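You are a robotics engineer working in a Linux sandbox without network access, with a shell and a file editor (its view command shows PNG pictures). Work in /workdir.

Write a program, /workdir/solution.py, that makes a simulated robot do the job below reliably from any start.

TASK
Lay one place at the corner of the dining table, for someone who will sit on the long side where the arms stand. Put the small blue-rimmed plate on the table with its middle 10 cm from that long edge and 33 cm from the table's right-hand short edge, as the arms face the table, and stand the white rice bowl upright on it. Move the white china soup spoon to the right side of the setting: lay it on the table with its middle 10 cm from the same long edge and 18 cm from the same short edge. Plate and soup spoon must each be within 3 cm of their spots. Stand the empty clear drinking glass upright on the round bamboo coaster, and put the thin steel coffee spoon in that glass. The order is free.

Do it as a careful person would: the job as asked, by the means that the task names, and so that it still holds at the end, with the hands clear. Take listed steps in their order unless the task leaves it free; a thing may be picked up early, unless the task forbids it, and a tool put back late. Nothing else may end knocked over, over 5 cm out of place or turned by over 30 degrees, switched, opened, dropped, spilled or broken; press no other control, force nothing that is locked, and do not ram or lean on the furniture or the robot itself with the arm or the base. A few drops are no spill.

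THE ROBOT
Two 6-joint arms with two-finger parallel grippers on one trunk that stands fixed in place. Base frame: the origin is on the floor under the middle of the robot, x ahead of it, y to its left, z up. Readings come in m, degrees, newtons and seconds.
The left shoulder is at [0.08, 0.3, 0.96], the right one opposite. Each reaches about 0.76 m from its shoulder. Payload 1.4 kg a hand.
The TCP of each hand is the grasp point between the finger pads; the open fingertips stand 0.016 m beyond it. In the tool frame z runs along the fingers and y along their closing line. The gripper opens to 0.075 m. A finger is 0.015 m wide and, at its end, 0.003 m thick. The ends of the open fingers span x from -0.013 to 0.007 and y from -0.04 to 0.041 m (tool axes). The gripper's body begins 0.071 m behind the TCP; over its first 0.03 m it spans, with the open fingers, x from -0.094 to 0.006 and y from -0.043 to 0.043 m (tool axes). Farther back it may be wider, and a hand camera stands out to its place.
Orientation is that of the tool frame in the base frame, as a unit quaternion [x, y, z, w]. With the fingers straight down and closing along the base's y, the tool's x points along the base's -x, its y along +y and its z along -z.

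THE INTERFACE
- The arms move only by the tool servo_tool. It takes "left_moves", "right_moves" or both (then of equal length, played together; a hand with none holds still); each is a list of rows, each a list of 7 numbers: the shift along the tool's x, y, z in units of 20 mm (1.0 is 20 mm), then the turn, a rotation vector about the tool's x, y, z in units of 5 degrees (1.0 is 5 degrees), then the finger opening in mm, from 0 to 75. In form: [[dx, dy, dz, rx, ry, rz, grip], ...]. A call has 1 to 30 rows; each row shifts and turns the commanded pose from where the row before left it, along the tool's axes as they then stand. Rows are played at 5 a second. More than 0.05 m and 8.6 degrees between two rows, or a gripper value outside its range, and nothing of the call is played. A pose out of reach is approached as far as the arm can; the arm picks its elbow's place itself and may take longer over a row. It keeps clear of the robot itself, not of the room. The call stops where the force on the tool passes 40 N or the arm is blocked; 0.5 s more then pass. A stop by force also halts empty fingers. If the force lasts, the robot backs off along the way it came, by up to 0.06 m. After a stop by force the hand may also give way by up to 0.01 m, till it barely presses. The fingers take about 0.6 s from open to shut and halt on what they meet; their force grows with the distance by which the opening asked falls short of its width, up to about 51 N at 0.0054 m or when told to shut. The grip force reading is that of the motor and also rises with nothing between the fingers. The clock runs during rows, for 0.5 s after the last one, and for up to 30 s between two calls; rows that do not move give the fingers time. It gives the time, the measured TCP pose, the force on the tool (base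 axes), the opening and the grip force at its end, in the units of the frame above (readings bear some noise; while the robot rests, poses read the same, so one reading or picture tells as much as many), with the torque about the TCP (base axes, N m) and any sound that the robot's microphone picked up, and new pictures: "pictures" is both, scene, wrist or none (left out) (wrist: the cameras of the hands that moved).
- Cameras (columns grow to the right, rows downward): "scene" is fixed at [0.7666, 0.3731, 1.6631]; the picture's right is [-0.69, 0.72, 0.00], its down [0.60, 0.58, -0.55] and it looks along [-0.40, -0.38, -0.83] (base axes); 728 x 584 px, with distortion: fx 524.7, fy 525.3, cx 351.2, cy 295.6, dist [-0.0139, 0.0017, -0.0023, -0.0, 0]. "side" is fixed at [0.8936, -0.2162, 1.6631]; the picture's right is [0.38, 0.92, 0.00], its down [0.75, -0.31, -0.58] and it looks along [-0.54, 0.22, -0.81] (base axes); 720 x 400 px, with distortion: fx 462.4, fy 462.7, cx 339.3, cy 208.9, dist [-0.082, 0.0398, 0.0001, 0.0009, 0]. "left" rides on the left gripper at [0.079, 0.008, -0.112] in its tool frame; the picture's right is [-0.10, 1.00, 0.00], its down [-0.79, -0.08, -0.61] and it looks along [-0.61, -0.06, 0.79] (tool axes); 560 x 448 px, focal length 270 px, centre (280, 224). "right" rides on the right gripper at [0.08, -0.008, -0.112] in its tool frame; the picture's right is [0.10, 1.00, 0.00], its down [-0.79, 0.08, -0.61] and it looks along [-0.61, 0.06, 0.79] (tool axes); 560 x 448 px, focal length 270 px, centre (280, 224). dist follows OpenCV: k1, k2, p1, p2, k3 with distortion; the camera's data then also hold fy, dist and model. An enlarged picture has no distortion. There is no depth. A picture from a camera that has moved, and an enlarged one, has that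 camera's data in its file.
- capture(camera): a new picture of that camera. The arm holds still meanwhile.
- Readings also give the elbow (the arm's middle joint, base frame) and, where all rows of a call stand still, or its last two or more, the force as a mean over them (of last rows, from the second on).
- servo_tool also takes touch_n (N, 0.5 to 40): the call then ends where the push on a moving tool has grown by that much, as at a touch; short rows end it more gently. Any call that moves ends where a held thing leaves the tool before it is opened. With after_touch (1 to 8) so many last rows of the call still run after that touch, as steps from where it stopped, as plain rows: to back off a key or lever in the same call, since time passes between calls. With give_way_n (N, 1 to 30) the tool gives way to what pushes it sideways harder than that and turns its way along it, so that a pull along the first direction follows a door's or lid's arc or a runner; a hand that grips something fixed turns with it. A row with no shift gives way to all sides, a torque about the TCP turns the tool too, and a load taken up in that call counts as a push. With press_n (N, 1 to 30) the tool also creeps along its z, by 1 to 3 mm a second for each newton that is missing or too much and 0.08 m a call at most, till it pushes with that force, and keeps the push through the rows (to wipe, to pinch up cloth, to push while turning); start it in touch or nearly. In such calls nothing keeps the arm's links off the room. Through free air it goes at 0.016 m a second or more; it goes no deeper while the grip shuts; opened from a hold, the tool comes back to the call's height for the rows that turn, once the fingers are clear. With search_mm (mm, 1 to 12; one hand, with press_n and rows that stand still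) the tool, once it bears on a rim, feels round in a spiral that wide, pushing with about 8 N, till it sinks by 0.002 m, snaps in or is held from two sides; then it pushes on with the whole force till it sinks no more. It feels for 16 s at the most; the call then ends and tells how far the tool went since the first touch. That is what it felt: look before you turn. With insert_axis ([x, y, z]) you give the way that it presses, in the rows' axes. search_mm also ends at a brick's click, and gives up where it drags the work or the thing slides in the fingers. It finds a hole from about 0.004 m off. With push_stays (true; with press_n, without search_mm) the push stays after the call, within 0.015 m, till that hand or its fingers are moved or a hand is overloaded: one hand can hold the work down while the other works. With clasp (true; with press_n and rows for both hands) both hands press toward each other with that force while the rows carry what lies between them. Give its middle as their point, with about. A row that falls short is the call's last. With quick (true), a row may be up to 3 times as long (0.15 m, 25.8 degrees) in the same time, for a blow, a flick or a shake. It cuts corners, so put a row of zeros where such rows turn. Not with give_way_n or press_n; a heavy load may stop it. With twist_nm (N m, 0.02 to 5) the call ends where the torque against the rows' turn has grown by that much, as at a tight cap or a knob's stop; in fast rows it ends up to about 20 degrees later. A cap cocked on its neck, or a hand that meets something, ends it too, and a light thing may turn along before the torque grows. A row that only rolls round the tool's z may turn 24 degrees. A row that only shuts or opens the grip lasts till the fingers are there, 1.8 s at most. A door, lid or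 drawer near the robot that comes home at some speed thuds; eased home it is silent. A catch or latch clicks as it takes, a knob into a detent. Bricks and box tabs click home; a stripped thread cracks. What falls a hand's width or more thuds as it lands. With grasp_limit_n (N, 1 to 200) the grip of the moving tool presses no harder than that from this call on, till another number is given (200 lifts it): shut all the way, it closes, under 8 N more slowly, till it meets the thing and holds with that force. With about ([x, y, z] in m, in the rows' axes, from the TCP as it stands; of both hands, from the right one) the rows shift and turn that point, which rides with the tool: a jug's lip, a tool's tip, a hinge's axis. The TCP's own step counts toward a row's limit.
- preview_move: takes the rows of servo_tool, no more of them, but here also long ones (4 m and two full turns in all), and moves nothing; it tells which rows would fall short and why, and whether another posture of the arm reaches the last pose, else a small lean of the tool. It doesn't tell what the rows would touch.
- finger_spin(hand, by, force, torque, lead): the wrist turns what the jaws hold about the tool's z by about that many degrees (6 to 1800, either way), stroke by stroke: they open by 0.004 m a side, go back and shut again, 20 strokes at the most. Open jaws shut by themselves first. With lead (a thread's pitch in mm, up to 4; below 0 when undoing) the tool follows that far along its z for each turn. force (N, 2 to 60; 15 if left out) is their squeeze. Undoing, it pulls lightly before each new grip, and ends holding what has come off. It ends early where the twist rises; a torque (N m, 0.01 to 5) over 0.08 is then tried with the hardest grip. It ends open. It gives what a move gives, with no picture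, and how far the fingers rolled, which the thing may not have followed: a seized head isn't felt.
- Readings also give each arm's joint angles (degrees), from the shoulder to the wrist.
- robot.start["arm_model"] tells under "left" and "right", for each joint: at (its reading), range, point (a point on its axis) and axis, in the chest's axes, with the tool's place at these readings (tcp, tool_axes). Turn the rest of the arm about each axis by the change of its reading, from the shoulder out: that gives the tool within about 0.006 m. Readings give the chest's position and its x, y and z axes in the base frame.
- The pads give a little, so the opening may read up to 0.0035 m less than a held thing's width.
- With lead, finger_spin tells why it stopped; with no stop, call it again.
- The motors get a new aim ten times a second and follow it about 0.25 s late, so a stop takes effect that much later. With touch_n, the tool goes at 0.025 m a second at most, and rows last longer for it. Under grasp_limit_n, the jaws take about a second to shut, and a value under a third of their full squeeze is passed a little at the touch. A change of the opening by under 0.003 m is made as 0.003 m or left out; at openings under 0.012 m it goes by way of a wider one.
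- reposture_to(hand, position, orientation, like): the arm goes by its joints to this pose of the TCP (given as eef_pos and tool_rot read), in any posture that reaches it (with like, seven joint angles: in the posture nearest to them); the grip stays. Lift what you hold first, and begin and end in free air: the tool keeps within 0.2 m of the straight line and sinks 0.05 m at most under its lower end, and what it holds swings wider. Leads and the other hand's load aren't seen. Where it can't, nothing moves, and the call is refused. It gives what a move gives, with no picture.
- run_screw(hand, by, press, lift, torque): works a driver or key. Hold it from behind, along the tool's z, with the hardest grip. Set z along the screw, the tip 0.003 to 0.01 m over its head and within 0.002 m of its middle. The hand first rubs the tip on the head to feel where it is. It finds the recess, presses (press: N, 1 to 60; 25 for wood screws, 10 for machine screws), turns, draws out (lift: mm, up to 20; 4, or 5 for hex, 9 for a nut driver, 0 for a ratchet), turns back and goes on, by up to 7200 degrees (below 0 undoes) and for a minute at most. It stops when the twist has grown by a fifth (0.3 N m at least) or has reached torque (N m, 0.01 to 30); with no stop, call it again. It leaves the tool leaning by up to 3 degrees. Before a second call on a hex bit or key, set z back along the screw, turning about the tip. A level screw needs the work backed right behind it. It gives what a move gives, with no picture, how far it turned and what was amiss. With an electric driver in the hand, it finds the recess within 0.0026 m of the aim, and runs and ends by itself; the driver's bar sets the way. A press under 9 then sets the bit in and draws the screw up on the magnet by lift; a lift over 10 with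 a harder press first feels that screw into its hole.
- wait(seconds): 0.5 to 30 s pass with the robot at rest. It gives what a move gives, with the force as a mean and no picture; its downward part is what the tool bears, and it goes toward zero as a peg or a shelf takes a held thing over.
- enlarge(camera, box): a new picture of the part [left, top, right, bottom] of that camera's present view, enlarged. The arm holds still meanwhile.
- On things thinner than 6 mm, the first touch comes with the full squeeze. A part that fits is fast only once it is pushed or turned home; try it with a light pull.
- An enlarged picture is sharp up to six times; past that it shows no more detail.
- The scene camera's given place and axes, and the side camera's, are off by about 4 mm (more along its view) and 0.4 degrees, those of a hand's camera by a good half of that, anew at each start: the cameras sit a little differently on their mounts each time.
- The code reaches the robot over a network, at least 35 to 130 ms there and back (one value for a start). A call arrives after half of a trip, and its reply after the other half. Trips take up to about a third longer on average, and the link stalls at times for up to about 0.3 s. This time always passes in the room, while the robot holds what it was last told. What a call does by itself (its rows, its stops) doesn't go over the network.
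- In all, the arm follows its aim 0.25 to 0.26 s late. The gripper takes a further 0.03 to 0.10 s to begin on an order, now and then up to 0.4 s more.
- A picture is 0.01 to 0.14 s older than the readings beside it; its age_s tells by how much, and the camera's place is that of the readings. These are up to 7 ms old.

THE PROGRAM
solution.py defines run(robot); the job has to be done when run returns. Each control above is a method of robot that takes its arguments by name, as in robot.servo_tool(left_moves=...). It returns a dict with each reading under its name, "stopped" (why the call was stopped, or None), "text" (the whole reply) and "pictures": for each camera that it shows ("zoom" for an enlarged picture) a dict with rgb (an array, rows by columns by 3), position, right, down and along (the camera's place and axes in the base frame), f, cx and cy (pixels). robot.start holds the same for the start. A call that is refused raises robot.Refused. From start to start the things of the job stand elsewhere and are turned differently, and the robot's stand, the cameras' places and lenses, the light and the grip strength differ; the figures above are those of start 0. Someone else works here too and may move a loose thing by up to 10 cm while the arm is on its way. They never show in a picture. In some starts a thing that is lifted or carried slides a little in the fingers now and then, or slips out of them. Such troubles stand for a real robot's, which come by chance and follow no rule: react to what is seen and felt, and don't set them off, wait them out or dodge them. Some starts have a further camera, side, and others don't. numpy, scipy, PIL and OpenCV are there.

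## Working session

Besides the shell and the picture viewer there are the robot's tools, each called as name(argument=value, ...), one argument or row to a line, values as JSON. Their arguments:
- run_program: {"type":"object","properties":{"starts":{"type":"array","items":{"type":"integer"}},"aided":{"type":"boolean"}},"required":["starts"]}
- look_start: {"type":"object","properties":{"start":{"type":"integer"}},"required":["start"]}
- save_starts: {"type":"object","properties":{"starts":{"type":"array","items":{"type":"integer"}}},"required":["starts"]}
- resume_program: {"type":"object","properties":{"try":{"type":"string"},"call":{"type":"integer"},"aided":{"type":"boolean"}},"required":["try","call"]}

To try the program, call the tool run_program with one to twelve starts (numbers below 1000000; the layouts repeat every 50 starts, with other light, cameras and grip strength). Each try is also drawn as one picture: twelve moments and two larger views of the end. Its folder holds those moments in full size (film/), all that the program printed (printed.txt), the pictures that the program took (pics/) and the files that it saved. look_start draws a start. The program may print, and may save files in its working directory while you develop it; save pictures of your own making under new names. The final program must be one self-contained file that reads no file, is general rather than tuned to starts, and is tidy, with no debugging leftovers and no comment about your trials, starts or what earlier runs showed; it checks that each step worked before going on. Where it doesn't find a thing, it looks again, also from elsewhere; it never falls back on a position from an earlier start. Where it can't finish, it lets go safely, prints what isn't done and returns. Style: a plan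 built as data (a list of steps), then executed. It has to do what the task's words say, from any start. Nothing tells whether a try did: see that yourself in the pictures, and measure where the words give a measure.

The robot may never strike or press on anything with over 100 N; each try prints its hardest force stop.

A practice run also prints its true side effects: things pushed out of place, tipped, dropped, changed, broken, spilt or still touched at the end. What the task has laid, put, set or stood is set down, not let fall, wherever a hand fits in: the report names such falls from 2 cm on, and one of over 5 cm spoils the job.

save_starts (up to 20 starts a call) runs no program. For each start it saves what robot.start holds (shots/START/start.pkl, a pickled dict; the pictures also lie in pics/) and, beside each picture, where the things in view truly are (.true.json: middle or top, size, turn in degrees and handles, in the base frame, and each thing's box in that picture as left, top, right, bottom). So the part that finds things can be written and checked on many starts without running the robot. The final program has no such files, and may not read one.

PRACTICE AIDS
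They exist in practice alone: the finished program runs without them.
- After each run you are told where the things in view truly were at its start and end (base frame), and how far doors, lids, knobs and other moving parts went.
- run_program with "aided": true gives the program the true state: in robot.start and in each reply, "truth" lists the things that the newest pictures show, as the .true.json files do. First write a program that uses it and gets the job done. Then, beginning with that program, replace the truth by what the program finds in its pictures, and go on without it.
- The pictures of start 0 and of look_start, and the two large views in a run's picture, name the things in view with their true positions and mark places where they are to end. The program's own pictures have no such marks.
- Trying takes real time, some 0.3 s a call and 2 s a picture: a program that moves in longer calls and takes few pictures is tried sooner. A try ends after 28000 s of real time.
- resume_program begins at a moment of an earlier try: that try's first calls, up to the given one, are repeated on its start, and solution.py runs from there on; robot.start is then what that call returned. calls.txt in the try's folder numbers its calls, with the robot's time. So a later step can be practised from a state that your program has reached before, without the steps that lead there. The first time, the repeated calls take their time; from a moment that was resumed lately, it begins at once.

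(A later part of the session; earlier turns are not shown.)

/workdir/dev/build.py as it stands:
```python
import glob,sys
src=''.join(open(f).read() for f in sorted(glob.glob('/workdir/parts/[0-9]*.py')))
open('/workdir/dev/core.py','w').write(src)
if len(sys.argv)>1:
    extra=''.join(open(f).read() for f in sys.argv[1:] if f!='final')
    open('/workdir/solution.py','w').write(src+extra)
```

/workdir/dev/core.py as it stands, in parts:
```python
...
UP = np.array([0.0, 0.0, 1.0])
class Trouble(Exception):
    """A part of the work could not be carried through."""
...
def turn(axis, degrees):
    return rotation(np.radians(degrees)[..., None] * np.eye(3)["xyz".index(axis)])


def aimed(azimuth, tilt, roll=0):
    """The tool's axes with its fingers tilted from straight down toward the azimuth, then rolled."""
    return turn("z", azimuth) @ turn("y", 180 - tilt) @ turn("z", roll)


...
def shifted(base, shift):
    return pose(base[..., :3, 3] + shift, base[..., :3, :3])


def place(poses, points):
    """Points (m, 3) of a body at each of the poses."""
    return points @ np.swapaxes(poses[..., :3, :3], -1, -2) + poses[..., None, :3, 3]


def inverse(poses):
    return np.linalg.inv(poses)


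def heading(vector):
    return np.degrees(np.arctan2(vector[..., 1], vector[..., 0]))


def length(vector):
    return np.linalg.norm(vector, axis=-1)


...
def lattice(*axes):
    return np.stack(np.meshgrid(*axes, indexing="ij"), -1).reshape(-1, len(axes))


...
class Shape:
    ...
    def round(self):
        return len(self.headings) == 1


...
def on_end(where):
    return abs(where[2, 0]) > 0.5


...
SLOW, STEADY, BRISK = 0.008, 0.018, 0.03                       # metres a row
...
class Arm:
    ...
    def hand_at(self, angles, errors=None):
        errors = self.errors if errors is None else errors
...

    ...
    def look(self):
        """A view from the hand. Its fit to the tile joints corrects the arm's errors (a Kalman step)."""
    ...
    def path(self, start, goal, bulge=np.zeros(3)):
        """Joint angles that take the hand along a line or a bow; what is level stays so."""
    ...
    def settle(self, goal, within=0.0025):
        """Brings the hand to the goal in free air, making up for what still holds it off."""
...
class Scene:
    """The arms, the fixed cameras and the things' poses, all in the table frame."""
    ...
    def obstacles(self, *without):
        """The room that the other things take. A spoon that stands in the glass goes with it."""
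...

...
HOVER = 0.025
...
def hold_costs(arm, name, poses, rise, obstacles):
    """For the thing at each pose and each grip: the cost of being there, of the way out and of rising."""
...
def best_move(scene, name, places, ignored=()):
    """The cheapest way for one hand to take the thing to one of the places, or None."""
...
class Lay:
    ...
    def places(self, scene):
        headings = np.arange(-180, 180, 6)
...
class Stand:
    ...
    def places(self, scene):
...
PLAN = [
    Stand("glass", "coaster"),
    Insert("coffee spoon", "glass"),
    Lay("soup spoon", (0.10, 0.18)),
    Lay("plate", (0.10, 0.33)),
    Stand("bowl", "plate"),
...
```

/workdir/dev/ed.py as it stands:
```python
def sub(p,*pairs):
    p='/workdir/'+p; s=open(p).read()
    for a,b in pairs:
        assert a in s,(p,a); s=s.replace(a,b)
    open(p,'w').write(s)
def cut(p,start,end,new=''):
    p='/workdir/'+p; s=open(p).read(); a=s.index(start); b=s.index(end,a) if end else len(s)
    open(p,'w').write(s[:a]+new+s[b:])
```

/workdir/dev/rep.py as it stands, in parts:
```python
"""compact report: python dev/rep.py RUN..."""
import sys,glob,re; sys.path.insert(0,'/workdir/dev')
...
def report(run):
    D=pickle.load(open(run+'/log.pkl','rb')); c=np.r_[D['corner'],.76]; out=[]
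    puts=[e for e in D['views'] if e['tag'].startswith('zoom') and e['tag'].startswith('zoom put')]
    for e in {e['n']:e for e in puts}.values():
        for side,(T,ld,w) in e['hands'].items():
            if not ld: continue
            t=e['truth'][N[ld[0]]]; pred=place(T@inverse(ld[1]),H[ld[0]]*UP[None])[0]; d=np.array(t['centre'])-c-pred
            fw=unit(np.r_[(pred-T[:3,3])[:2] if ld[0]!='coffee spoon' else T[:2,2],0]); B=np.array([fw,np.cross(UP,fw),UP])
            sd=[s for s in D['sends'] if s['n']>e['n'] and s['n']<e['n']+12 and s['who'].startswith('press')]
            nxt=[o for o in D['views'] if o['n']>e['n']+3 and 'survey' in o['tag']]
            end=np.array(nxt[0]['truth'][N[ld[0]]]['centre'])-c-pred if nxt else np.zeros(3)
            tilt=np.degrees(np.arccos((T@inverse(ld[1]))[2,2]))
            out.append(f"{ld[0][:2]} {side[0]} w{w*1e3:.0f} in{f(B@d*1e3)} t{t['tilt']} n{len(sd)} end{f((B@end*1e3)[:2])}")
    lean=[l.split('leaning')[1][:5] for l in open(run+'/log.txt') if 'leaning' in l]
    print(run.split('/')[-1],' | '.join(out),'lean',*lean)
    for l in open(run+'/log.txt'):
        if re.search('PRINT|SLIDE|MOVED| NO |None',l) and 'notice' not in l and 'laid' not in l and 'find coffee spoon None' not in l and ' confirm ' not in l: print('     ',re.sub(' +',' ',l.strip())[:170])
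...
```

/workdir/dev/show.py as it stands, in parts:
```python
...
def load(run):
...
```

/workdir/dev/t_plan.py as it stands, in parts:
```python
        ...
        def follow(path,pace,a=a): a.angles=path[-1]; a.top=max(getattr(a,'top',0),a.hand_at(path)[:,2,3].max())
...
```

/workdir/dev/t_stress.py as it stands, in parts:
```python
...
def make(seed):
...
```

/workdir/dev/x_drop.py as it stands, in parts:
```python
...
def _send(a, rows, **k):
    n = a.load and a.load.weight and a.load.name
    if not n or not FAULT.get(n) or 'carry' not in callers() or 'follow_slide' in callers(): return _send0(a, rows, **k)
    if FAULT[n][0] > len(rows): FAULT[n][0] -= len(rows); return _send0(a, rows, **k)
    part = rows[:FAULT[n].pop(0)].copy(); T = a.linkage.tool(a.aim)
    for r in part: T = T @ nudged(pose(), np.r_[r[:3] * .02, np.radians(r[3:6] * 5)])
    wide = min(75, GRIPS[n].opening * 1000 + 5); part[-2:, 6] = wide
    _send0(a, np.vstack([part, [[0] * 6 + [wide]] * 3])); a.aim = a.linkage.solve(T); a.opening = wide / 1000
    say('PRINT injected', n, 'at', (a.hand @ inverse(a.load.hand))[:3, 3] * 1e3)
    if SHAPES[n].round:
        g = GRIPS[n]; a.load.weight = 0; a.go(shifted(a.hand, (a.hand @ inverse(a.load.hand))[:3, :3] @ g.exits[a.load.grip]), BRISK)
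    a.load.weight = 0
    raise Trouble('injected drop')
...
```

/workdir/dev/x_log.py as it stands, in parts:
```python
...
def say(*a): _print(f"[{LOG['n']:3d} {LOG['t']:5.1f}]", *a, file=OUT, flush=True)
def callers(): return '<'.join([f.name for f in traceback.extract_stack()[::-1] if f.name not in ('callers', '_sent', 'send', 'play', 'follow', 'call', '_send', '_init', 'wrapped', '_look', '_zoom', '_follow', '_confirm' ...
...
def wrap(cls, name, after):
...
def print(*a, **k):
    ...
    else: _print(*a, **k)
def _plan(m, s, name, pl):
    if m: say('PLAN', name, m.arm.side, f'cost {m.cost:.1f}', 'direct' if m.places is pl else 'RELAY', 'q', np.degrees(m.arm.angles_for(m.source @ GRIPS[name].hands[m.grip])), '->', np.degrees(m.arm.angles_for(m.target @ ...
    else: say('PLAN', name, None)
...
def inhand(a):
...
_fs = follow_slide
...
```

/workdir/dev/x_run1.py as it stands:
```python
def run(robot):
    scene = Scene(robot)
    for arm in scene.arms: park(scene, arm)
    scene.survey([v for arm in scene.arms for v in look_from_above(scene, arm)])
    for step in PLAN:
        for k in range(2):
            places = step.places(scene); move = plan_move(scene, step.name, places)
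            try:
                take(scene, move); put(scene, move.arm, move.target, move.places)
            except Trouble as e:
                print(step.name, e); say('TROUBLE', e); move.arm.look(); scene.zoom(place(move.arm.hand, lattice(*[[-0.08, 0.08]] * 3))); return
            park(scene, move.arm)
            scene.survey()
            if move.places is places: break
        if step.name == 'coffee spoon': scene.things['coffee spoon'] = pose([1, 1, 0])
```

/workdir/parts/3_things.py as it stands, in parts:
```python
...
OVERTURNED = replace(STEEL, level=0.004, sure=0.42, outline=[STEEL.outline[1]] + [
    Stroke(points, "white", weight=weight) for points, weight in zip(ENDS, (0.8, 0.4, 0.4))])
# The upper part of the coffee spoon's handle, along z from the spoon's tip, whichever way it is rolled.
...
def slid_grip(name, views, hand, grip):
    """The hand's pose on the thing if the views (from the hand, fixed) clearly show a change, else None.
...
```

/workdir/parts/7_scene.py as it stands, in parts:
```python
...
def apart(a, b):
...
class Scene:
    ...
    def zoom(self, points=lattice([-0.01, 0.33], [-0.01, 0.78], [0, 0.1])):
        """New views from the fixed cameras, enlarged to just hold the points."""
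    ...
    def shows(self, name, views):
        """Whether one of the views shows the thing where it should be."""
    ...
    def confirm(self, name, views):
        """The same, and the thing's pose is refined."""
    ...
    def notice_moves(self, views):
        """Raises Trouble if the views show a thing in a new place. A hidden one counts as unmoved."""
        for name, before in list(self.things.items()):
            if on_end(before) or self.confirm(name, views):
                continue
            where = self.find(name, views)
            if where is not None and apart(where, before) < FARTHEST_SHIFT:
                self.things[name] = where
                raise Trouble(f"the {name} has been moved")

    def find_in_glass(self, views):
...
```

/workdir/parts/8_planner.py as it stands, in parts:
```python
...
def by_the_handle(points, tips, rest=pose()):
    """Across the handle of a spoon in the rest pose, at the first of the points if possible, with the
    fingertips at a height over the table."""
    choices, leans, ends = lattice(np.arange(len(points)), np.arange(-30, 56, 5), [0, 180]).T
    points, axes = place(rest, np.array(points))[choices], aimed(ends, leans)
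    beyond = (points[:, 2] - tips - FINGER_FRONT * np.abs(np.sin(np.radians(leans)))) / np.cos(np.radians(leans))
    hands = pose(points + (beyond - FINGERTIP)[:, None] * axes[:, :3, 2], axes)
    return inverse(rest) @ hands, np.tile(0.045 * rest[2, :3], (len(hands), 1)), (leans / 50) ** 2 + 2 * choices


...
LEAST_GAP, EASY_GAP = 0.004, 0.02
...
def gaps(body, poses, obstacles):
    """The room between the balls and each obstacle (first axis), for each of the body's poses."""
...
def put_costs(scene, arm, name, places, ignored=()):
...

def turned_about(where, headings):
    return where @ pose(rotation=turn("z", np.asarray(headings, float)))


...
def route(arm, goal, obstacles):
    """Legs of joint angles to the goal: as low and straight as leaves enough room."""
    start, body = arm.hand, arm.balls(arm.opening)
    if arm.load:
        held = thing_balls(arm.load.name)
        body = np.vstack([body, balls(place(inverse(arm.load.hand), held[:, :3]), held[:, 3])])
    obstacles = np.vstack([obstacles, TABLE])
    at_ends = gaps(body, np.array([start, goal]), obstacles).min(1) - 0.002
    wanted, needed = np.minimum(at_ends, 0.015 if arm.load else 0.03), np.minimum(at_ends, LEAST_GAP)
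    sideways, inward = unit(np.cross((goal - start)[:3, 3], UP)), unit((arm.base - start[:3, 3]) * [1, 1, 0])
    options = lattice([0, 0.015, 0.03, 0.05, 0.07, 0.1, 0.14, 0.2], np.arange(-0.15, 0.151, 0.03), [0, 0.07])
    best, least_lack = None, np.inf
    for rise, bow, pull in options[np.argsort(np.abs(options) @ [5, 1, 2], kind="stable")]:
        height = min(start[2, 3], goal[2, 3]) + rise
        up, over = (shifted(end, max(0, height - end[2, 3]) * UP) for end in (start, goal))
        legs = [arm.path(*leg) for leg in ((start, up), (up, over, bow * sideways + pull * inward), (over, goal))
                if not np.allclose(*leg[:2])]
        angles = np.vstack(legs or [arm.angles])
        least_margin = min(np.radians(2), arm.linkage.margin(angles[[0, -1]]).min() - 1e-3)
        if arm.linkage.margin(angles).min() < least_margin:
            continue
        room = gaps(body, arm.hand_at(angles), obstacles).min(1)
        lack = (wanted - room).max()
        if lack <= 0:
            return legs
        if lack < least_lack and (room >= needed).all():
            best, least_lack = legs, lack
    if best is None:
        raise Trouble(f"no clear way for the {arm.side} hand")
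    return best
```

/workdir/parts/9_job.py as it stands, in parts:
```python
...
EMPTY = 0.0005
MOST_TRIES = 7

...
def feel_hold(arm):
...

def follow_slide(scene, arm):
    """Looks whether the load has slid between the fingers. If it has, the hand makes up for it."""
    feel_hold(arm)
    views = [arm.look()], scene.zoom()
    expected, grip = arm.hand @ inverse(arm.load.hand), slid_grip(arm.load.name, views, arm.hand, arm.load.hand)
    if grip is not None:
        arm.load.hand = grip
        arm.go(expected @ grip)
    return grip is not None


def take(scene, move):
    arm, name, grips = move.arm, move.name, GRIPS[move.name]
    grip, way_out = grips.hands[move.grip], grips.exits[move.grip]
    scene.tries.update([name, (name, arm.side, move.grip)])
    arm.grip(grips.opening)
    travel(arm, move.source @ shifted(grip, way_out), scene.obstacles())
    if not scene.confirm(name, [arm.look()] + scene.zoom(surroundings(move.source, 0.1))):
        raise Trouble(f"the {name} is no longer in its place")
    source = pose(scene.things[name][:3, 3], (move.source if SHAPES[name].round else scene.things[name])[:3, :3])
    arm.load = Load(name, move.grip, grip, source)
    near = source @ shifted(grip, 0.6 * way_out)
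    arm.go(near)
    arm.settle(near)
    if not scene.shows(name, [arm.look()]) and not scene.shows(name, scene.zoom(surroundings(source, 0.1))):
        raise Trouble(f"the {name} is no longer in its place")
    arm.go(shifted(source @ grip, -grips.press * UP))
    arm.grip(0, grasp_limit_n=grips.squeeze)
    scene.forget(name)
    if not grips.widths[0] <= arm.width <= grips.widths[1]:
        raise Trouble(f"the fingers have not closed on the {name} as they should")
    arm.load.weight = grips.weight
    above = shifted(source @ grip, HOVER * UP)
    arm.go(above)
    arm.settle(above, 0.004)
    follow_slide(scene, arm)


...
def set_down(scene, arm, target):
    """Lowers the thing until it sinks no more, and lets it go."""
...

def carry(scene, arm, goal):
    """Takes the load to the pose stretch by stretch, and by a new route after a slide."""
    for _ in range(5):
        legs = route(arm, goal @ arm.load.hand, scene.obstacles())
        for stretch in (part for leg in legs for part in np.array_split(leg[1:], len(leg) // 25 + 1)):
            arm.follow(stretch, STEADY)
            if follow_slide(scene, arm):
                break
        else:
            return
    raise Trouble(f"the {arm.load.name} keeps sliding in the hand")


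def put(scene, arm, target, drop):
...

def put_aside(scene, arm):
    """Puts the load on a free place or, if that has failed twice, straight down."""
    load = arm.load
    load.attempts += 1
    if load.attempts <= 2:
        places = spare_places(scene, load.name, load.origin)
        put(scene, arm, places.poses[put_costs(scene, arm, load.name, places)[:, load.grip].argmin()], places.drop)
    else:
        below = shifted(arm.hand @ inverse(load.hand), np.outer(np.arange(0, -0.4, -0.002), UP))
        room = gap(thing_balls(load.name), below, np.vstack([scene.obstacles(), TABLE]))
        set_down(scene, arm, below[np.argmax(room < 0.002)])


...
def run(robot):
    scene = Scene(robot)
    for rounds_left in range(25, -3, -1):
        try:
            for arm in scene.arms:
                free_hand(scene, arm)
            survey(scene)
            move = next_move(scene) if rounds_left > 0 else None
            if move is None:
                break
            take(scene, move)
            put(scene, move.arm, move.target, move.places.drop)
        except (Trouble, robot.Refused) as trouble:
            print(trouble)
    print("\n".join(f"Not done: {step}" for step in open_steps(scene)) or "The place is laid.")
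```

```bash
cd /workdir
cat dev/t_plan.py | head -40; cat > /tmp/a6.py <<'E'
import sys; sys.path.insert(0,'/workdir/dev')
from t_stress import *
import pickle
sc,r,c=make(1); print(c)
D=pickle.load(open('/workdir/runs/025_start1002/log.pkl','rb')); print(D['corner'])
sc.things=[e for e in D['views'] if e['n']==112][0]['things']
for n,w in sc.things.items(): print(n,(w[:3,3]*1e3).round(),heading(w[:3,0]).round())
name='coffee spoon'; pl=PLAN[1].places(sc)
for ig in ((),('plate',),('glass',),('glass','coaster'),('glass','plate')):
    print(ig,[hold_costs(a,name,sc.things[name][None],HOVER,sc.obstacles(name,*ig)).min().round(1) for a in sc.arms], (lambda m:m and m.cost)(best_move(sc,name,pl,ig)))
E
python /tmp/a6.py
```

```text
import sys,time,types; sys.path.insert(0,'/workdir/dev')
import lib, core
from core import *
np.set_printoptions(precision=2,suppress=True,linewidth=200)
N={'plate':'small plate','bowl':'child rice bowl','coaster':'bamboo coaster','glass':'juice glass','soup spoon':'china spoon','coffee spoon':'coffee spoon'}
core.fit_mount=lambda v:v.pose
def fake(s):
    d=lib.start(s); c=lib.corner(s); T=lib.truth(s)
    sc=Scene.__new__(Scene); sc.robot=types.SimpleNamespace(start=d)
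    sc.arms=[Arm(sc.robot,h,pose([*-c,-TABLE_HEIGHT])) for h in('left','right')]
    for a in sc.arms:
        def follow(path,pace,a=a): a.angles=path[-1]; a.top=max(getattr(a,'top',0),a.hand_at(path)[:,2,3].max())
        a.follow=follow; a.look=lambda:None
    sc.things={}; sc.tries=Counter()
    for a in sc.arms: park(sc,a)
    for L in LOOKOUTS:
        for a in sc.arms: look_from_above(sc,a,L[a.side])
    sc.things={n:pose([*(np.array(T[t]['centre'][:2])-c),0],turn('z',T[t]['yaw'])) for n,t in N.items()}
    return sc
def sim(sc,m):
    a=m.arm; g=GRIPS[m.name]; grip,out=g.hands[m.grip],g.exits[m.grip]
    a.opening=g.opening; travel(a,m.source@shifted(grip,out),sc.obstacles())
    a.go(shifted(m.source@grip,HOVER*UP)); a.load=Load(m.name,m.grip,grip,m.source); sc.forget(m.name); a.opening=g.widths[0]; a.top=0
    travel(a,shifted(m.target@grip,m.places.drop*UP),sc.obstacles()); top=a.top-(m.source@grip)[2,3]
    a.go(m.target@shifted(grip,out)); a.load=None; a.opening=g.opening; sc.things[m.name]=m.target; park(sc,a)
    if on_end(m.target): sc.things[m.name]=pose(sc.things['glass'][:3,3],turn('z',heading(-m.target[:3,2])))@pose([-.024,0,.008],turn('y',36))@pose(.075*UP,turn('y',90))
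    return top
def play(sc):
    line=''
    try:
        for k in range(12):
            m=next_move(sc)
            if m is None: break
            top=sim(sc,m); h=GRIPS[m.name].hands[m.grip]
            line+=f"| {m.name[:6]} {m.arm.side[0]} {m.cost:.1f} t{np.degrees(np.arccos(-h[2,2])):.0f} z{top*100:.0f} "+(f"h{heading(m.target[:3,0]):.0f} " if m.name=='soup spoon' else '')
    except Trouble as e: line+=f'TROUBLE {e}'
    return line+(' OPEN '+str([s.name for s in open_steps(sc)]) if open_steps(sc) else '')
if __name__=='__main__':
  for s in map(int,sys.argv[1:]) if sys.argv[1:] else range(40):
    t0=time.time(); print(f'{s:2d}',play(fake(s)),f'{time.time()-t0:.0f}s',flush=True)
[ 0.36 -0.33]
[ 0.36 -0.33]
plate [206. 600.   0.] 0.0
bowl [204. 214.   0.] 0.0
coaster [233. 359.   0.] 0.0
soup spoon [ 20. 516.   0.] 90.0
glass [239. 359.   6.] -24.0
coffee spoon [195. 408.   9.] -112.0
() [np.float64(inf), np.float64(inf)] None
('plate',) [np.float64(inf), np.float64(inf)] None
('glass',) [np.float64(inf), np.float64(inf)] None
('glass', 'coaster') [np.float64(inf), np.float64(3.9)] None
('glass', 'plate') [np.float64(inf), np.float64(inf)] None
```

```bash
cd /workdir && cat > /tmp/e4.py <<'E'
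import sys; sys.path.insert(0,'/workdir/dev')
from ed import *
sub('parts/3_things.py',('(0.8, 0.4, 0.4)','(1.2, 0.4, 0.4)'))
sub('parts/8_planner.py',
('''    choices, leans, ends = lattice(np.arange(len(points)), np.arange(-30, 56, 5), [0, 180]).T
    points, axes = place(rest, np.array(points))[choices], aimed(ends, leans)
''','''    choices, leans, ends, cants = lattice(np.arange(len(points)), np.arange(-30, 56, 5), [0, 180], [0, -14, 14]).T
    points, axes = place(rest, np.array(points))[choices], turn("x", cants) @ aimed(ends, leans)
'''),
('''    return inverse(rest) @ hands, np.tile(0.045 * rest[2, :3], (len(hands), 1)), (leans / 50) ** 2 + 2 * choices
''','''    costs = (leans / 50) ** 2 + 2 * choices + np.abs(cants) / 3
    return inverse(rest) @ hands, np.tile(0.045 * rest[2, :3], (len(hands), 1)), costs
'''),
('''    """Legs of joint angles to the goal: as low and straight as leaves enough room."""
''','''    """Legs of joint angles to the goal: as low and straight as leaves enough room, and with a load
    not along the table's edge."""
'''),
('''    at_ends = gaps(body, np.array([start, goal]), obstacles).min(1) - 0.002
    wanted, needed = np.minimum(at_ends, 0.015 if arm.load else 0.03), np.minimum(at_ends, LEAST_GAP)
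''','''
    def from_edge(hands):
        return (hands @ inverse(arm.load.hand))[:, :2, 3].min() if arm.load else np.inf

    at_ends = gaps(body, np.array([start, goal]), obstacles).min(1) - 0.002
    wanted, needed = np.minimum(at_ends, 0.015 if arm.load else 0.03), np.minimum(at_ends, LEAST_GAP)
    inland = min(from_edge(np.array([start, goal])) - 0.002, 0.05)
'''),
('''        room = gaps(body, arm.hand_at(angles), obstacles).min(1)
        lack = (wanted - room).max()
''','''        hands = arm.hand_at(angles)
        room = gaps(body, hands, obstacles).min(1)
        lack = max(*(wanted - room), inland - from_edge(hands))
'''),
('''def turned_about(where, headings):''','''def still_fits(scene, arm, target, places):
    """Whether the load can be put at the target as things stand now."""
    if places.support and apart(target, scene.things[places.support]) > 0.015:
        return False
    costs = put_costs(scene, arm, arm.load.name, replace(places, poses=target[None], costs=np.zeros(1)))
    return np.isfinite(costs[0, arm.load.grip])


def turned_about(where, headings):'''))
sub('parts/7_scene.py',
('''        """Raises Trouble if the views show a thing in a new place. A hidden one counts as unmoved."""
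''','''        """Whether the views show a thing in a new place. A hidden one counts as unmoved."""
'''),
('''                raise Trouble(f"the {name} has been moved")
''','''                return True
        return False
'''))
sub('parts/9_job.py',
('''def follow_slide(scene, arm):
    """Looks whether the load has slid between the fingers. If it has, the hand makes up for it."""
    feel_hold(arm)
    views = [arm.look()], scene.zoom()
    expected, grip = arm.hand @ inverse(arm.load.hand), slid_grip(arm.load.name, views, arm.hand, arm.load.hand)
''','''def follow_slide(arm, fixed_views):
    """Looks whether the load has slid between the fingers. If it has, the hand makes up for it."""
    feel_hold(arm)
    views = [arm.look()], fixed_views
    expected, grip = arm.hand @ inverse(arm.load.hand), slid_grip(arm.load.name, views, arm.hand, arm.load.hand)
'''),
('''    arm.settle(above, 0.004)
    follow_slide(scene, arm)
''','''    arm.settle(above, 0.004)
'''),
('put(scene, arm, places.poses[put_costs(scene, arm, load.name, places)[:, load.grip].argmin()], places.drop)','put(scene, arm, places.poses[put_costs(scene, arm, load.name, places)[:, load.grip].argmin()], places)'),
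('put(scene, move.arm, move.target, move.places.drop)','put(scene, move.arm, move.target, move.places)'))
cut('parts/9_job.py','def carry(','def put_aside','''def put(scene, arm, target, places):
    """Carries the load stretch by stretch, by a new route if it slides or a thing is moved, and sets it down."""
    above, stretches = shifted(target, places.drop * UP), None
    for _ in range(MOST_STRETCHES):
        views = scene.zoom()
        slid, moved = follow_slide(arm, views), scene.notice_moves(views)
        if moved and not still_fits(scene, arm, target, places):
            raise Trouble(f"the place for the {arm.load.name} has changed")
        if stretches is None or slid or moved:
            legs = route(arm, above @ arm.load.hand, scene.obstacles())
            stretches = [part for leg in legs for part in np.array_split(leg[1:], len(leg) // 25 + 1)]
        if not stretches:
            arm.settle(above @ arm.load.hand)
            feel_hold(arm)
            return set_down(scene, arm, target)
        arm.follow(stretches.pop(0), STEADY)
    raise Trouble(f"the {arm.load.name} keeps sliding in the hand")


''')
sub('parts/9_job.py',('MOST_TRIES = 7','MOST_TRIES, MOST_STRETCHES = 7, 16'))
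sub('dev/x_log.py',('''def follow_slide(scene, arm):
    before = inhand(arm)[0]; r = _fs(scene, arm)''','''def follow_slide(arm, views):
    before = inhand(arm)[0]; r = _fs(arm, views)'''),
('''def _plan(m, s''','''wrap(Scene, 'notice_moves', lambda r, *a: r and say('PRINT noticed a move'))
def _plan(m, s'''))
sub('dev/x_drop.py',("'carry' not in callers()","not callers().startswith('put')"))
sub('dev/rep.py',("for e in {e['n']:e for e in puts}.values():","for e in [e for e in {e['n']:e for e in puts}.values() if not any(0<o['n']-e['n']<8 for o in puts)]:"))
E
python /tmp/e4.py; python dev/build.py; python /tmp/a6.py | tail -5; (time python dev/t_plan.py 0 1 2 3 4 5 6 7 8 9) 2>&1 | cut -c1-170
```

```text
() [np.float64(0.1), np.float64(inf)] 5.462214701274489
('plate',) [np.float64(0.0), np.float64(inf)] 4.984142940796296
('glass',) [np.float64(0.0), np.float64(0.5)] 5.462214701274489
('glass', 'coaster') [np.float64(0.0), np.float64(0.0)] 5.146336020782737
('glass', 'plate') [np.float64(0.0), np.float64(0.5)] 4.984142940796296
 0 | glass r 0.1 t50 z3 | coffee r 0.7 t10 z22 | soup s r 0.5 t25 z2 h12 | plate l 1.0 t62 z2 | bowl r 1.5 t20 z4  6s
 1 | glass r 0.1 t50 z3 | coffee r 0.3 t5 z22 | soup s r 0.5 t25 z3 h12 | plate l 1.0 t62 z2 | bowl r 1.5 t20 z4  6s
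 2 | glass l 0.1 t50 z3 | coffee r 0.5 t10 z22 | soup s r 0.7 t30 z3 h18 | plate l 1.0 t62 z2 | bowl r 1.5 t20 z4  6s
 3 | glass l 0.1 t50 z3 | coffee l 2.0 t15 z22 | soup s r 0.8 t40 z3 h0 | plate l 1.0 t62 z2 | bowl r 1.5 t20 z4  6s
 4 | glass r 0.1 t50 z3 | coffee r 0.3 t0 z22 | soup s r 0.5 t25 z2 h12 | plate l 0.9 t62 z3 | bowl r 1.5 t20 z4  6s
 5 | glass r 0.1 t50 z3 | coffee r 2.0 t30 z23 | soup s r 1.1 t40 z2 h12 | plate l 0.9 t62 z3 | bowl r 1.5 t20 z4  6s
 6 | glass l 0.1 t50 z3 | coffee l 0.3 t0 z22 | soup s r 0.4 t30 z3 h0 | plate l 1.0 t62 z2 | bowl r 1.5 t20 z4  6s
 7 | glass l 0.1 t50 z3 | coffee r 0.4 t10 z22 | soup s l 0.6 t25 z3 h-6 | plate l 1.1 t62 z2 | bowl r 1.5 t20 z4  6s
 8 | glass l 0.1 t50 z3 | coffee r 0.3 t0 z22 | soup s r 0.0 t5 z3 h0 | plate l 0.9 t62 z3 | bowl r 1.5 t20 z4  5s
 9 | glass l 0.1 t50 z3 | coffee r 2.9 t15 z22 | soup s r 0.8 t40 z3 h0 | plate r 0.9 t62 z2 | bowl r 1.5 t20 z4  6s

real	0m59.000s
user	0m58.890s
sys	0m9.879s
```

```bash
cd /workdir && cat > dev/t_moves.py <<'E'
"""false alarms of notice_moves on all logged zooms taken with a load"""
import sys,glob,time; sys.path.insert(0,'/workdir/dev')
from show import *
N={'plate':'small plate','bowl':'child rice bowl','coaster':'bamboo coaster','glass':'juice glass','soup spoon':'china spoon','coffee spoon':'coffee spoon'}
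n=0
for run in [r.split('/')[-1] for a in sys.argv[1:] for r in sorted(glob.glob(f'/workdir/runs/{a}*'))]:
    D=load(run); G={}
    for e in D['views']:
        if e['tag'].startswith(('zoom follow_slide','zoom put')): G.setdefault(e['n'],[]).append(e)
    for k,E in G.items():
        sc=Scene.__new__(Scene); sc.things=dict(E[0]['things']); old=dict(sc.things); n+=1
        m=sc.notice_moves([e['view'] for e in E])
        for name,w in sc.things.items():
            t=np.array(E[0]['truth'][N[name]]['centre'][:2])-D['corner']
            if not on_end(w) and (apart(w,old[name])>.005 and length(w[:2,3]-t)>.005): print(run,k,m,name,(w[:2,3]*1e3).round(),(old[name][:2,3]*1e3).round(),(t*1e3).round())
        for e in E: e['view']._edges={}
print(n,'checked')
E
time python dev/t_moves.py 021 020 025 | tail -30
```

```text
021_start3005 193 False soup spoon [106. 185.] [101. 182.] [101. 182.]
021_start4009 45 False coaster [238. 365.] [239. 360.] [240. 360.]
021_start6014 43 False coaster [238. 365.] [236. 359.] [240. 360.]
021_start6014 45 False coaster [238. 365.] [236. 359.] [240. 360.]
020_start35 31 False coffee spoon [ 40. 162.] [ 39. 171.] [ 39. 172.]
674 checked
real	1m59.605s
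user	2m2.462s
sys	0m3.365s
```

save_starts(
  starts=[1002],
)

```text
shots/1002: start.pkl, pics/000_scene.true.json, pics/000_right.true.json, pics/000_left.true.json, pics/000_side.true.json
```

```bash
cd /workdir && python - <<'E'
import sys; sys.path.insert(0,'/workdir/dev')
from ed import *
sub('parts/7_scene.py',('if on_end(before) or self.confirm(name, views):','if on_end(before) or self.shows(name, views):'))
E
ls shots/1002/start.pkl; python dev/mkresume.py 025_start1002 93 's.tries["coffee spoon"] = 1' && python dev/build.py dev/x_log.py dev/x_resume.py
```

```text
shots/1002/start.pkl
```

resume_program(
  try="025_start1002",
  call=93,
  aided=true,
)

```text
start 1002: the program ran to its end; ended at 330 s after 169 calls; force stops 0; side effects: none; picture: runs/027_start1002/film.png
truly, at the start (base frame, m): small plate middle [0.566, 0.271, 0.771], turned -179.0 degrees; dining table top [0.495, 0.67, 0.76], turned 0.0 degrees; child rice bowl middle [0.567, -0.181, 0.788], turned 14.0 degrees; china spoon middle [0.38, 0.186, 0.769], turned 90.0 degrees; juice glass middle [0.417, -0.239, 0.803], turned 106.0 degrees; bamboo coaster middle [0.6, 0.03, 0.763], turned 0.0 degrees; coffee spoon middle [0.466, -0.016, 0.765], turned 149.0 degrees; mangosteen middle [0.71, -0.24, 0.782], turned 0.0 degrees; filled dough ball middle [0.715, 0.22, 0.78], turned 0.0 degrees; guava middle [0.71, -0.13, 0.793], turned 0.0 degrees; stone mortar middle [0.75, 0.38, 0.796], turned 0.0 degrees; tea cup middle [0.685, 0.08, 0.783], turned 0.0 degrees; tea cup middle [0.685, 0.01, 0.783], turned 80.0 degrees; tea cup middle [0.753, 0.08, 0.783], turned 40.0 degrees
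truly, at the end (base frame, m): small plate middle [0.463, 0.003, 0.771], turned 146.0 degrees; dining table top [0.495, 0.67, 0.76], turned 0.0 degrees; child rice bowl middle [0.465, 0.006, 0.796], turned 63.0 degrees; china spoon middle [0.455, -0.15, 0.769], turned -18.0 degrees; juice glass middle [0.599, 0.029, 0.809], turned 136.0 degrees; bamboo coaster middle [0.6, 0.03, 0.763], turned 0.0 degrees; coffee spoon middle [0.617, 0.022, 0.833], turned 167.0 degrees
truly, parts that move: scale needle turns from 0 (shut) to 360 (open) degrees: 0.2 at the start, 0.2 to 0.2 on the way, 0.2 at the end; scale pan slides from -2 (shut) to 22 (open) mm: 0 at the start, 0 to 0 on the way, 0 at the end; gas lock lever turns from 0 (shut) to 90 (open) degrees: 90 at the start, 90 to 90 on the way, 90 at the end
[164] The place is laid.
```

```bash
cd /workdir; grep "PLAN\|grip 0 \|firm coffee\|SLIDE\|MOVED\|PRINT\|leaning" runs/027_start1002/log.txt | sed 's/   */ /g' | cut -c1-110 | head -12;  grep "r put<run" runs/027_start1002/log.txt | head -4 | cut -c1-60; python dev/build.py dev/x_log.py dev/x_drop.py
```

```text
[ 14 130.5] PLAN coffee spoon left cost 5.4 direct q [15.1 61.4 59.8 46.7 97.9 81.8] -> [ 25.9 46.9 105.6 -60.
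[ 23 164.3] l grip 0 w 6.6 N 53.0 at [215.5 468.9 16.8]
[ 28 167.7] firm coffee spoon [-0.5 1.3 0.6] -> [-0.2 1.2 0.6] best 0.54
[ 32 170.9] firm coffee spoon [-0.5 1. 1. ] -> [-0.4 1. 1. ] best 1.28
[ 36 175.3] firm coffee spoon [0.8 2.2 0. ] -> [0.8 2.2 0. ] best 0.74
[ 40 178.3] firm coffee spoon [ 1.3 0.2 -0. ] -> [ 1.3 0.2 -0. ] best 1.14
[ 61 211.0] leaning 0.39 heading 162 tilt 52 true@61 [257. 352. 73.] yaw 167.0 tilt 126 foot 10
[ 61 211.0] PLAN soup spoon right cost 0.7 direct q [ 52.9 66.3 48.1 43.3 71.8 -30.7] -> [ 23.1 33.7 109.5 16.
[ 70 225.1] r grip 0 w 11.2 N 52.3 at [ 19.5 499.7 16.2]
[ 96 252.6] PLAN plate left cost 0.9 direct q [ -6. 46.5 140.7 -65.9 79.7 83.3] -> [ 24.2 46.2 141.4 -65.7 74.
[105 263.1] l grip 0 w 3.6 N 53.2 at [134.7 603. 18.7]
[127 287.9] PLAN bowl right cost 1.5 direct q [ 27.8 44.4 87. 29.5 95.7 -60. ] -> [ 42.9 33.9 103.9 21.4 91. -
[ 76 231.6] r put<run<run at [ 27.5 369.6  43.7] miss [-0.5 
[ 80 235.8] r put<run<run at [ 58.1 216.   44.3] miss [-3.2 
[ 84 238.7] r put<run<run at [ 85.1 184.   45. ] miss [-1.1 
[144 308.8] r put<run<run at [157.5 210.3  76.3] miss [ 0.1 
```

run_program(
  starts=[2013,2015,2017,2019,2021,2023],
  aided=true,
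)

```text
start 2013: the program ran to its end; ended at 499 s after 367 calls; force stops 0; side effects: none; picture: runs/028_start2013/film.png
truly, at the start (base frame, m): small plate middle [0.57, 0.17, 0.771], turned 0.0 degrees; dining table top [0.495, 0.62, 0.76], turned 0.0 degrees; child rice bowl middle [0.582, -0.287, 0.788], turned -33.0 degrees; china spoon middle [0.42, 0.156, 0.769], turned 90.0 degrees; juice glass middle [0.433, -0.3, 0.803], turned -130.0 degrees; bamboo coaster middle [0.6, -0.02, 0.763], turned 0.0 degrees; coffee spoon middle [0.503, -0.117, 0.765], turned -5.0 degrees; mangosteen middle [0.71, -0.29, 0.782], turned 0.0 degrees; guava middle [0.71, -0.18, 0.793], turned 0.0 degrees; filled dough ball middle [0.715, 0.17, 0.78], turned 0.0 degrees; stone mortar middle [0.75, 0.33, 0.796], turned 0.0 degrees; tea cup middle [0.685, -0.04, 0.783], turned 80.0 degrees; tea cup middle [0.685, 0.03, 0.783], turned 0.0 degrees; table gas stove knob middle [0.735, 0.548, 0.808], turned to 0.0 degrees (shut 0.0, open 150.0); gas lock lever middle [0.766, 0.534, 0.853], turned to 90.0 degrees (shut 0.0, open 90.0)
truly, at the end (base frame, m): small plate middle [0.459, -0.051, 0.771], turned -25.0 degrees; dining table top [0.495, 0.62, 0.76], turned 0.0 degrees; child rice bowl middle [0.465, -0.055, 0.796], turned -4.0 degrees; china spoon middle [0.46, -0.2, 0.769], turned 0.0 degrees; juice glass middle [0.591, -0.021, 0.809], turned -101.0 degrees; bamboo coaster middle [0.6, -0.02, 0.763], turned 0.0 degrees; coffee spoon middle [0.609, -0.014, 0.835], turned -157.0 degrees
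truly, parts that move: table gas stove knob turns from 0 (shut) to 150 (open) degrees: 0 at the start, 0 to 0 on the way, 0 at the end; gas lock lever turns from 0 (shut) to 90 (open) degrees: 90 at the start, 90 to 90 on the way, 90 at the end; scale needle turns from 0 (shut) to 360 (open) degrees: 0.2 at the start, 0.2 to 0.2 on the way, 0.2 at the end; scale pan slides from -2 (shut) to 22 (open) mm: 0 at the start, 0 to 0 on the way, 0 at the end
[101] injected drop
[166] injected drop
[248] injected drop
[367] The place is laid.

start 2015: the program ran to its end; ended at 604 s after 411 calls; force stops 0; side effects: none; picture: runs/028_start2015/film.png
truly, at the start (base frame, m): small plate middle [0.62, 0.17, 0.771], turned 0.0 degrees; dining table top [0.545, 0.62, 0.76], turned 0.0 degrees; child rice bowl middle [0.635, -0.22, 0.788], turned -91.0 degrees; china spoon middle [0.46, 0.135, 0.769], turned 90.0 degrees; juice glass middle [0.449, -0.297, 0.803], turned -28.0 degrees; bamboo coaster middle [0.65, -0.02, 0.763], turned 0.0 degrees; coffee spoon middle [0.502, -0.081, 0.765], turned -163.0 degrees; mangosteen middle [0.76, -0.29, 0.782], turned 0.0 degrees; guava middle [0.76, -0.18, 0.793], turned 0.0 degrees; filled dough ball middle [0.765, 0.17, 0.78], turned 0.0 degrees; stone mortar middle [0.8, 0.33, 0.796], turned 0.0 degrees; tea cup middle [0.735, -0.04, 0.783], turned 80.0 degrees
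truly, at the end (base frame, m): small plate middle [0.511, -0.05, 0.771], turned -24.0 degrees; dining table top [0.545, 0.62, 0.76], turned 0.0 degrees; child rice bowl middle [0.513, -0.054, 0.796], turned -94.0 degrees; china spoon middle [0.506, -0.199, 0.769], turned 1.0 degrees; juice glass middle [0.649, -0.022, 0.809], turned -5.0 degrees; bamboo coaster middle [0.65, -0.02, 0.763], turned 0.0 degrees; coffee spoon middle [0.66, -0.036, 0.835], turned 142.0 degrees
truly, parts that move: scale needle turns from 0 (shut) to 360 (open) degrees: 0.2 at the start, 0.2 to 0.2 on the way, 0.2 at the end; scale pan slides from -2 (shut) to 22 (open) mm: 0 at the start, 0 to 0 on the way, 0 at the end; table gas stove knob turns from 0 (shut) to 150 (open) degrees: 0 at the start, 0 to 0 on the way, 0 at the end
[76] injected drop
[110] stopped in row 6 (right hand): the held thing left the tool; the commanded pose is now the measured one
[148] injected drop
[177] stopped in row 8 (right hand): the held thing left the tool; the commanded pose is now the measured one
[287] injected drop
[411] The place is laid.

start 2017: the program ran to its end; ended at 370 s after 232 calls; force stops 0; side effects: none; picture: runs/028_start2017/film.png
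truly, at the start (base frame, m): small plate middle [0.62, 0.22, 0.771], turned 0.0 degrees; dining table top [0.545, 0.67, 0.76], turned 0.0 degrees; child rice bowl middle [0.632, -0.15, 0.788], turned 0.0 degrees; china spoon middle [0.448, 0.174, 0.769], turned 90.0 degrees; juice glass middle [0.553, -0.268, 0.803], turned 100.0 degrees; bamboo coaster middle [0.65, 0.03, 0.763], turned 0.0 degrees; coffee spoon middle [0.454, -0.068, 0.765], turned -119.0 degrees; mangosteen middle [0.76, -0.24, 0.782], turned 0.0 degrees; filled dough ball middle [0.765, 0.22, 0.78], turned 0.0 degrees; guava middle [0.76, -0.13, 0.793], turned 0.0 degrees; tea cup middle [0.735, 0.08, 0.783], turned 0.0 degrees; stone mortar middle [0.8, 0.38, 0.796], turned 0.0 degrees
truly, at the end (base frame, m): small plate middle [0.513, -0.002, 0.771], turned -22.0 degrees; dining table top [0.545, 0.67, 0.76], turned 0.0 degrees; child rice bowl middle [0.514, 0.002, 0.796], turned 15.0 degrees; china spoon middle [0.511, -0.149, 0.769], turned 19.0 degrees; juice glass middle [0.648, 0.031, 0.809], turned 123.0 degrees; bamboo coaster middle [0.65, 0.03, 0.763], turned 0.0 degrees; coffee spoon middle [0.69, -0.048, 0.763], turned 159.0 degrees
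truly, parts that move: scale needle turns from 0 (shut) to 360 (open) degrees: 0.2 at the start, 0.2 to 0.2 on the way, 0.2 at the end; scale pan slides from -2 (shut) to 22 (open) mm: 0 at the start, 0 to 0 on the way, 0 at the end
[74] injected drop
[109] injected drop
[232] Not done: put the coffee spoon in the glass

start 2019: the program ran to its end; ended at 476 s after 356 calls; force stops 0; side effects: none; picture: runs/028_start2019/film.png
truly, at the start (base frame, m): small plate middle [0.599, 0.217, 0.771], turned -89.0 degrees; dining table top [0.495, 0.67, 0.76], turned 0.0 degrees; child rice bowl middle [0.538, -0.216, 0.788], turned 66.0 degrees; china spoon middle [0.448, 0.131, 0.769], turned 90.0 degrees; juice glass middle [0.396, -0.208, 0.803], turned -115.0 degrees; bamboo coaster middle [0.6, 0.03, 0.763], turned 0.0 degrees; coffee spoon middle [0.423, -0.088, 0.765], turned 169.0 degrees; mangosteen middle [0.71, -0.24, 0.782], turned 0.0 degrees; filled dough ball middle [0.715, 0.22, 0.78], turned 0.0 degrees; guava middle [0.71, -0.13, 0.793], turned 0.0 degrees; stone mortar middle [0.75, 0.38, 0.796], turned 0.0 degrees; tea cup middle [0.685, 0.08, 0.783], turned 0.0 degrees; tea cup middle [0.685, 0.01, 0.783], turned 80.0 degrees; tea cup middle [0.753, 0.08, 0.783], turned 40.0 degrees
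truly, at the end (base frame, m): small plate middle [0.461, 0.001, 0.771], turned -126.0 degrees; dining table top [0.495, 0.67, 0.76], turned 0.0 degrees; child rice bowl middle [0.464, -0.001, 0.796], turned 87.0 degrees; china spoon middle [0.46, -0.149, 0.769], turned 6.0 degrees; juice glass middle [0.598, 0.028, 0.809], turned -86.0 degrees; bamboo coaster middle [0.6, 0.03, 0.763], turned 0.0 degrees; coffee spoon middle [0.614, 0.031, 0.834], turned -169.0 degrees
truly, parts that move: scale needle turns from 0 (shut) to 360 (open) degrees: 0.2 at the start, 0.2 to 0.2 on the way, 0.2 at the end; scale pan slides from -2 (shut) to 22 (open) mm: 0 at the start, 0 to 0 on the way, 0 at the end
[62] injected drop
[102] injected drop
[231] injected drop
[356] The place is laid.

start 2021: the program ran to its end; ended at 324 s after 218 calls; force stops 0; side effects: none; picture: runs/028_start2021/film.png
truly, at the start (base frame, m): small plate middle [0.52, 0.27, 0.771], turned 0.0 degrees; dining table top [0.445, 0.72, 0.76], turned 0.0 degrees; child rice bowl middle [0.548, -0.132, 0.788], turned -10.0 degrees; china spoon middle [0.378, 0.138, 0.769], turned 90.0 degrees; juice glass middle [0.356, -0.178, 0.803], turned 30.0 degrees; bamboo coaster middle [0.55, 0.08, 0.763], turned 0.0 degrees; coffee spoon middle [0.4, -0.038, 0.765], turned -85.0 degrees; filled dough ball middle [0.665, 0.27, 0.78], turned 0.0 degrees; mangosteen middle [0.66, -0.19, 0.782], turned 0.0 degrees; tea cup middle [0.635, 0.13, 0.783], turned 0.0 degrees; stone mortar middle [0.7, 0.43, 0.796], turned 0.0 degrees; tea cup middle [0.635, 0.06, 0.783], turned 80.0 degrees; guava middle [0.66, -0.08, 0.793], turned 0.0 degrees; tea cup middle [0.703, 0.13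, 0.783], turned 40.0 degrees; tea cup middle [0.703, 0.06, 0.783], turned 120.0 degrees; scale needle middle [0.791, -0.1, 0.872], turned to 0.2 degrees (shut 0.0, open 360.0)
truly, at the end (base frame, m): small plate middle [0.411, 0.248, 0.771], turned -54.0 degrees; dining table top [0.445, 0.72, 0.76], turned 0.0 degrees; child rice bowl middle [0.548, -0.132, 0.788], turned -10.0 degrees; china spoon middle [0.41, 0.094, 0.769], turned 0.0 degrees; juice glass middle [0.356, -0.178, 0.803], turned 30.0 degrees; bamboo coaster middle [0.55, 0.08, 0.763], turned 0.0 degrees; coffee spoon middle [0.4, -0.038, 0.765], turned -85.0 degrees; filled dough ball middle [0.665, 0.27, 0.78], turned 0.0 degrees; stone mortar middle [0.7, 0.43, 0.796], turned 0.0 degrees
truly, parts that move: scale needle turns from 0 (shut) to 360 (open) degrees: 0.2 at the start, 0.2 to 0.2 on the way, 0.2 at the end; table gas stove knob turns from 0 (shut) to 150 (open) degrees: 0 at the start, 0 to 0 on the way, 0 at the end; gas lock lever turns from 0 (shut) to 90 (open) degrees: 90 at the start, 90 to 90 on the way, 90 at the end
[44] injected drop
[80] the soup spoon is no longer in its place
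[218] Not done: stand the glass on the coaster
Not done: put the coffee spoon in the glass
Not done: stand the bowl on the plate

start 2023: the program ran to its end; ended at 451 s after 336 calls; force stops 0; side effects: none; picture: runs/028_start2023/film.png
truly, at the start (base frame, m): small plate middle [0.52, 0.22, 0.771], turned 0.0 degrees; dining table top [0.445, 0.67, 0.76], turned 0.0 degrees; child rice bowl middle [0.528, -0.158, 0.788], turned 180.0 degrees; china spoon middle [0.39, 0.191, 0.769], turned 90.0 degrees; juice glass middle [0.546, -0.281, 0.803], turned 161.0 degrees; bamboo coaster middle [0.55, 0.03, 0.763], turned 0.0 degrees; coffee spoon middle [0.407, 0.037, 0.765], turned 1.0 degrees; mangosteen middle [0.66, -0.24, 0.782], turned 0.0 degrees; filled dough ball middle [0.665, 0.22, 0.78], turned 0.0 degrees; guava middle [0.66, -0.13, 0.793], turned 0.0 degrees; stone mortar middle [0.7, 0.38, 0.796], turned 0.0 degrees; tea cup middle [0.635, 0.08, 0.783], turned 0.0 degrees; tea cup middle [0.635, 0.01, 0.783], turned 80.0 degrees; tea cup middle [0.703, 0.08, 0.783], turned 40.0 degrees; scale needle middle [0.791, -0.15, 0.872], turned to 0.2 degrees (shut 0.0, open 360.0); table gas stove knob middle [0.685, 0.598, 0.808], turned to 0.0 degrees (shut 0.0, open 150.0)
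truly, at the end (base frame, m): small plate middle [0.407, 0.003, 0.771], turned -43.0 degrees; dining table top [0.445, 0.67, 0.76], turned 0.0 degrees; child rice bowl middle [0.407, 0.006, 0.796], turned -154.0 degrees; china spoon middle [0.409, -0.149, 0.769], turned 12.0 degrees; juice glass middle [0.546, 0.031, 0.809], turned -167.0 degrees; bamboo coaster middle [0.55, 0.03, 0.763], turned 0.0 degrees; coffee spoon middle [0.443, -0.017, 0.778], turned -162.0 degrees; mangosteen middle [0.66, -0.24, 0.782], turned 0.0 degrees
truly, parts that move: scale needle turns from 0 (shut) to 360 (open) degrees: 0.2 at the start, 0.2 to 0.2 on the way, 0.2 at the end; table gas stove knob turns from 0 (shut) to 150 (open) degrees: 0 at the start, 0 to 0 on the way, 0 at the end; scale pan slides from -2 (shut) to 22 (open) mm: 0 at the start, 0 to 0 on the way, 0 at the end; gas lock lever turns from 0 (shut) to 90 (open) degrees: 90 at the start, 90 to 90 on the way, 90 at the end
[85] injected drop
[138] injected drop
[336] Not done: put the coffee spoon in the glass
```

```bash
cd /workdir; head -1 runs/028_start2021/log.txt; grep -m8 " find " runs/028_start2021/log.txt | sed 's/   */ /g' | cut -c1-150; ls runs/028_start2021/pics | head -8; cat dev/t_corner.py
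```

```text
[  0   0.0] corner [304. -92.] [ 310. -280.]
[ 17 25.6] find plate [210. 353.5 0. ] 0 [0.85, 0.81, 0.73, 0.71, 0.7, 0.68] true@17 [210. 550. 11.] yaw 0.0 tilt 0 foot 0
[ 17 25.6] find bowl None true@17 [238. 148. 28.] yaw -10.0 tilt 0 foot 0
[ 17 25.6] find coaster [238.8 164.5 0. ] 0 [0.76, 0.71, 0.69, 0.67, 0.51, 0.43] true@17 [240. 360. 3.] yaw 0.0 tilt 0 foot 0
[ 17 25.6] find glass None true@17 [ 46. 102. 43.] yaw 30.0 tilt 0 foot 0
[ 17 25.6] find soup spoon [ 68.3 222.8 0. ] 90 [0.97, 0.97, 0.95, 0.92, 0.48] true@17 [ 68. 418. 9.] yaw 90.0 tilt 0 foot 0
[ 17 25.6] find coffee spoon [90. 46.3 0. ] -85 [0.97, 0.95, 0.94, 0.84] true@17 [ 90. 242. 5.] yaw -85.0 tilt 0 foot 0
[ 29 49.1] find bowl None true@29 [238. 148. 28.] yaw -10.0 tilt 0 foot 0
[ 29 49.1] find glass None true@29 [ 46. 102. 43.] yaw 30.0 tilt 0 foot 0
000_left.json
000_left.png
000_right.json
000_right.png
000_scene.json
000_scene.png
000_side.json
000_side.png
import sys,time; sys.path.insert(0,'/workdir/dev')
import lib
from core import *
np.set_printoptions(precision=1,suppress=True,linewidth=200)
E=[];N=[]
for s in range(40):
    d=lib.start(s); c=lib.corner(s); P={k:p for k,p in d['pictures'].items() if k in('scene','side')}
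    assert all(p['model']=='radial' for p in P.values())
    t=time.time()
    for ks in(['scene'],['side'],['scene','side']):
        e=(find_corner([View(P[k],camera_pose(P[k])) for k in ks])-c)*1e3; E.append(e)
        if abs(e).max()>16: print(s,ks,e)
    for k in P:
        v=View(P[k],pose([*-c,-.76])@camera_pose(P[k])); p0=v.pose
        cov,n=register(v,np.diag([0.008] * 3 + [0.01] * 3) ** 2,(10,5,3),3); N.append(np.r_[n,(v.pose-p0)[:3,3]*1e3,np.degrees(rotation_between(p0,v.pose)),np.sqrt(np.diag(cov))[:3]*1e3])
print(np.std(E,0),time.time()-t); N=np.array(N); print(N.min(0),N.mean(0),N.std(0),sep='\n')
```

save_starts(
  starts=[2021],
)

```text
shots/2021: start.pkl, pics/000_scene.true.json, pics/000_right.true.json, pics/000_left.true.json, pics/000_side.true.json
```

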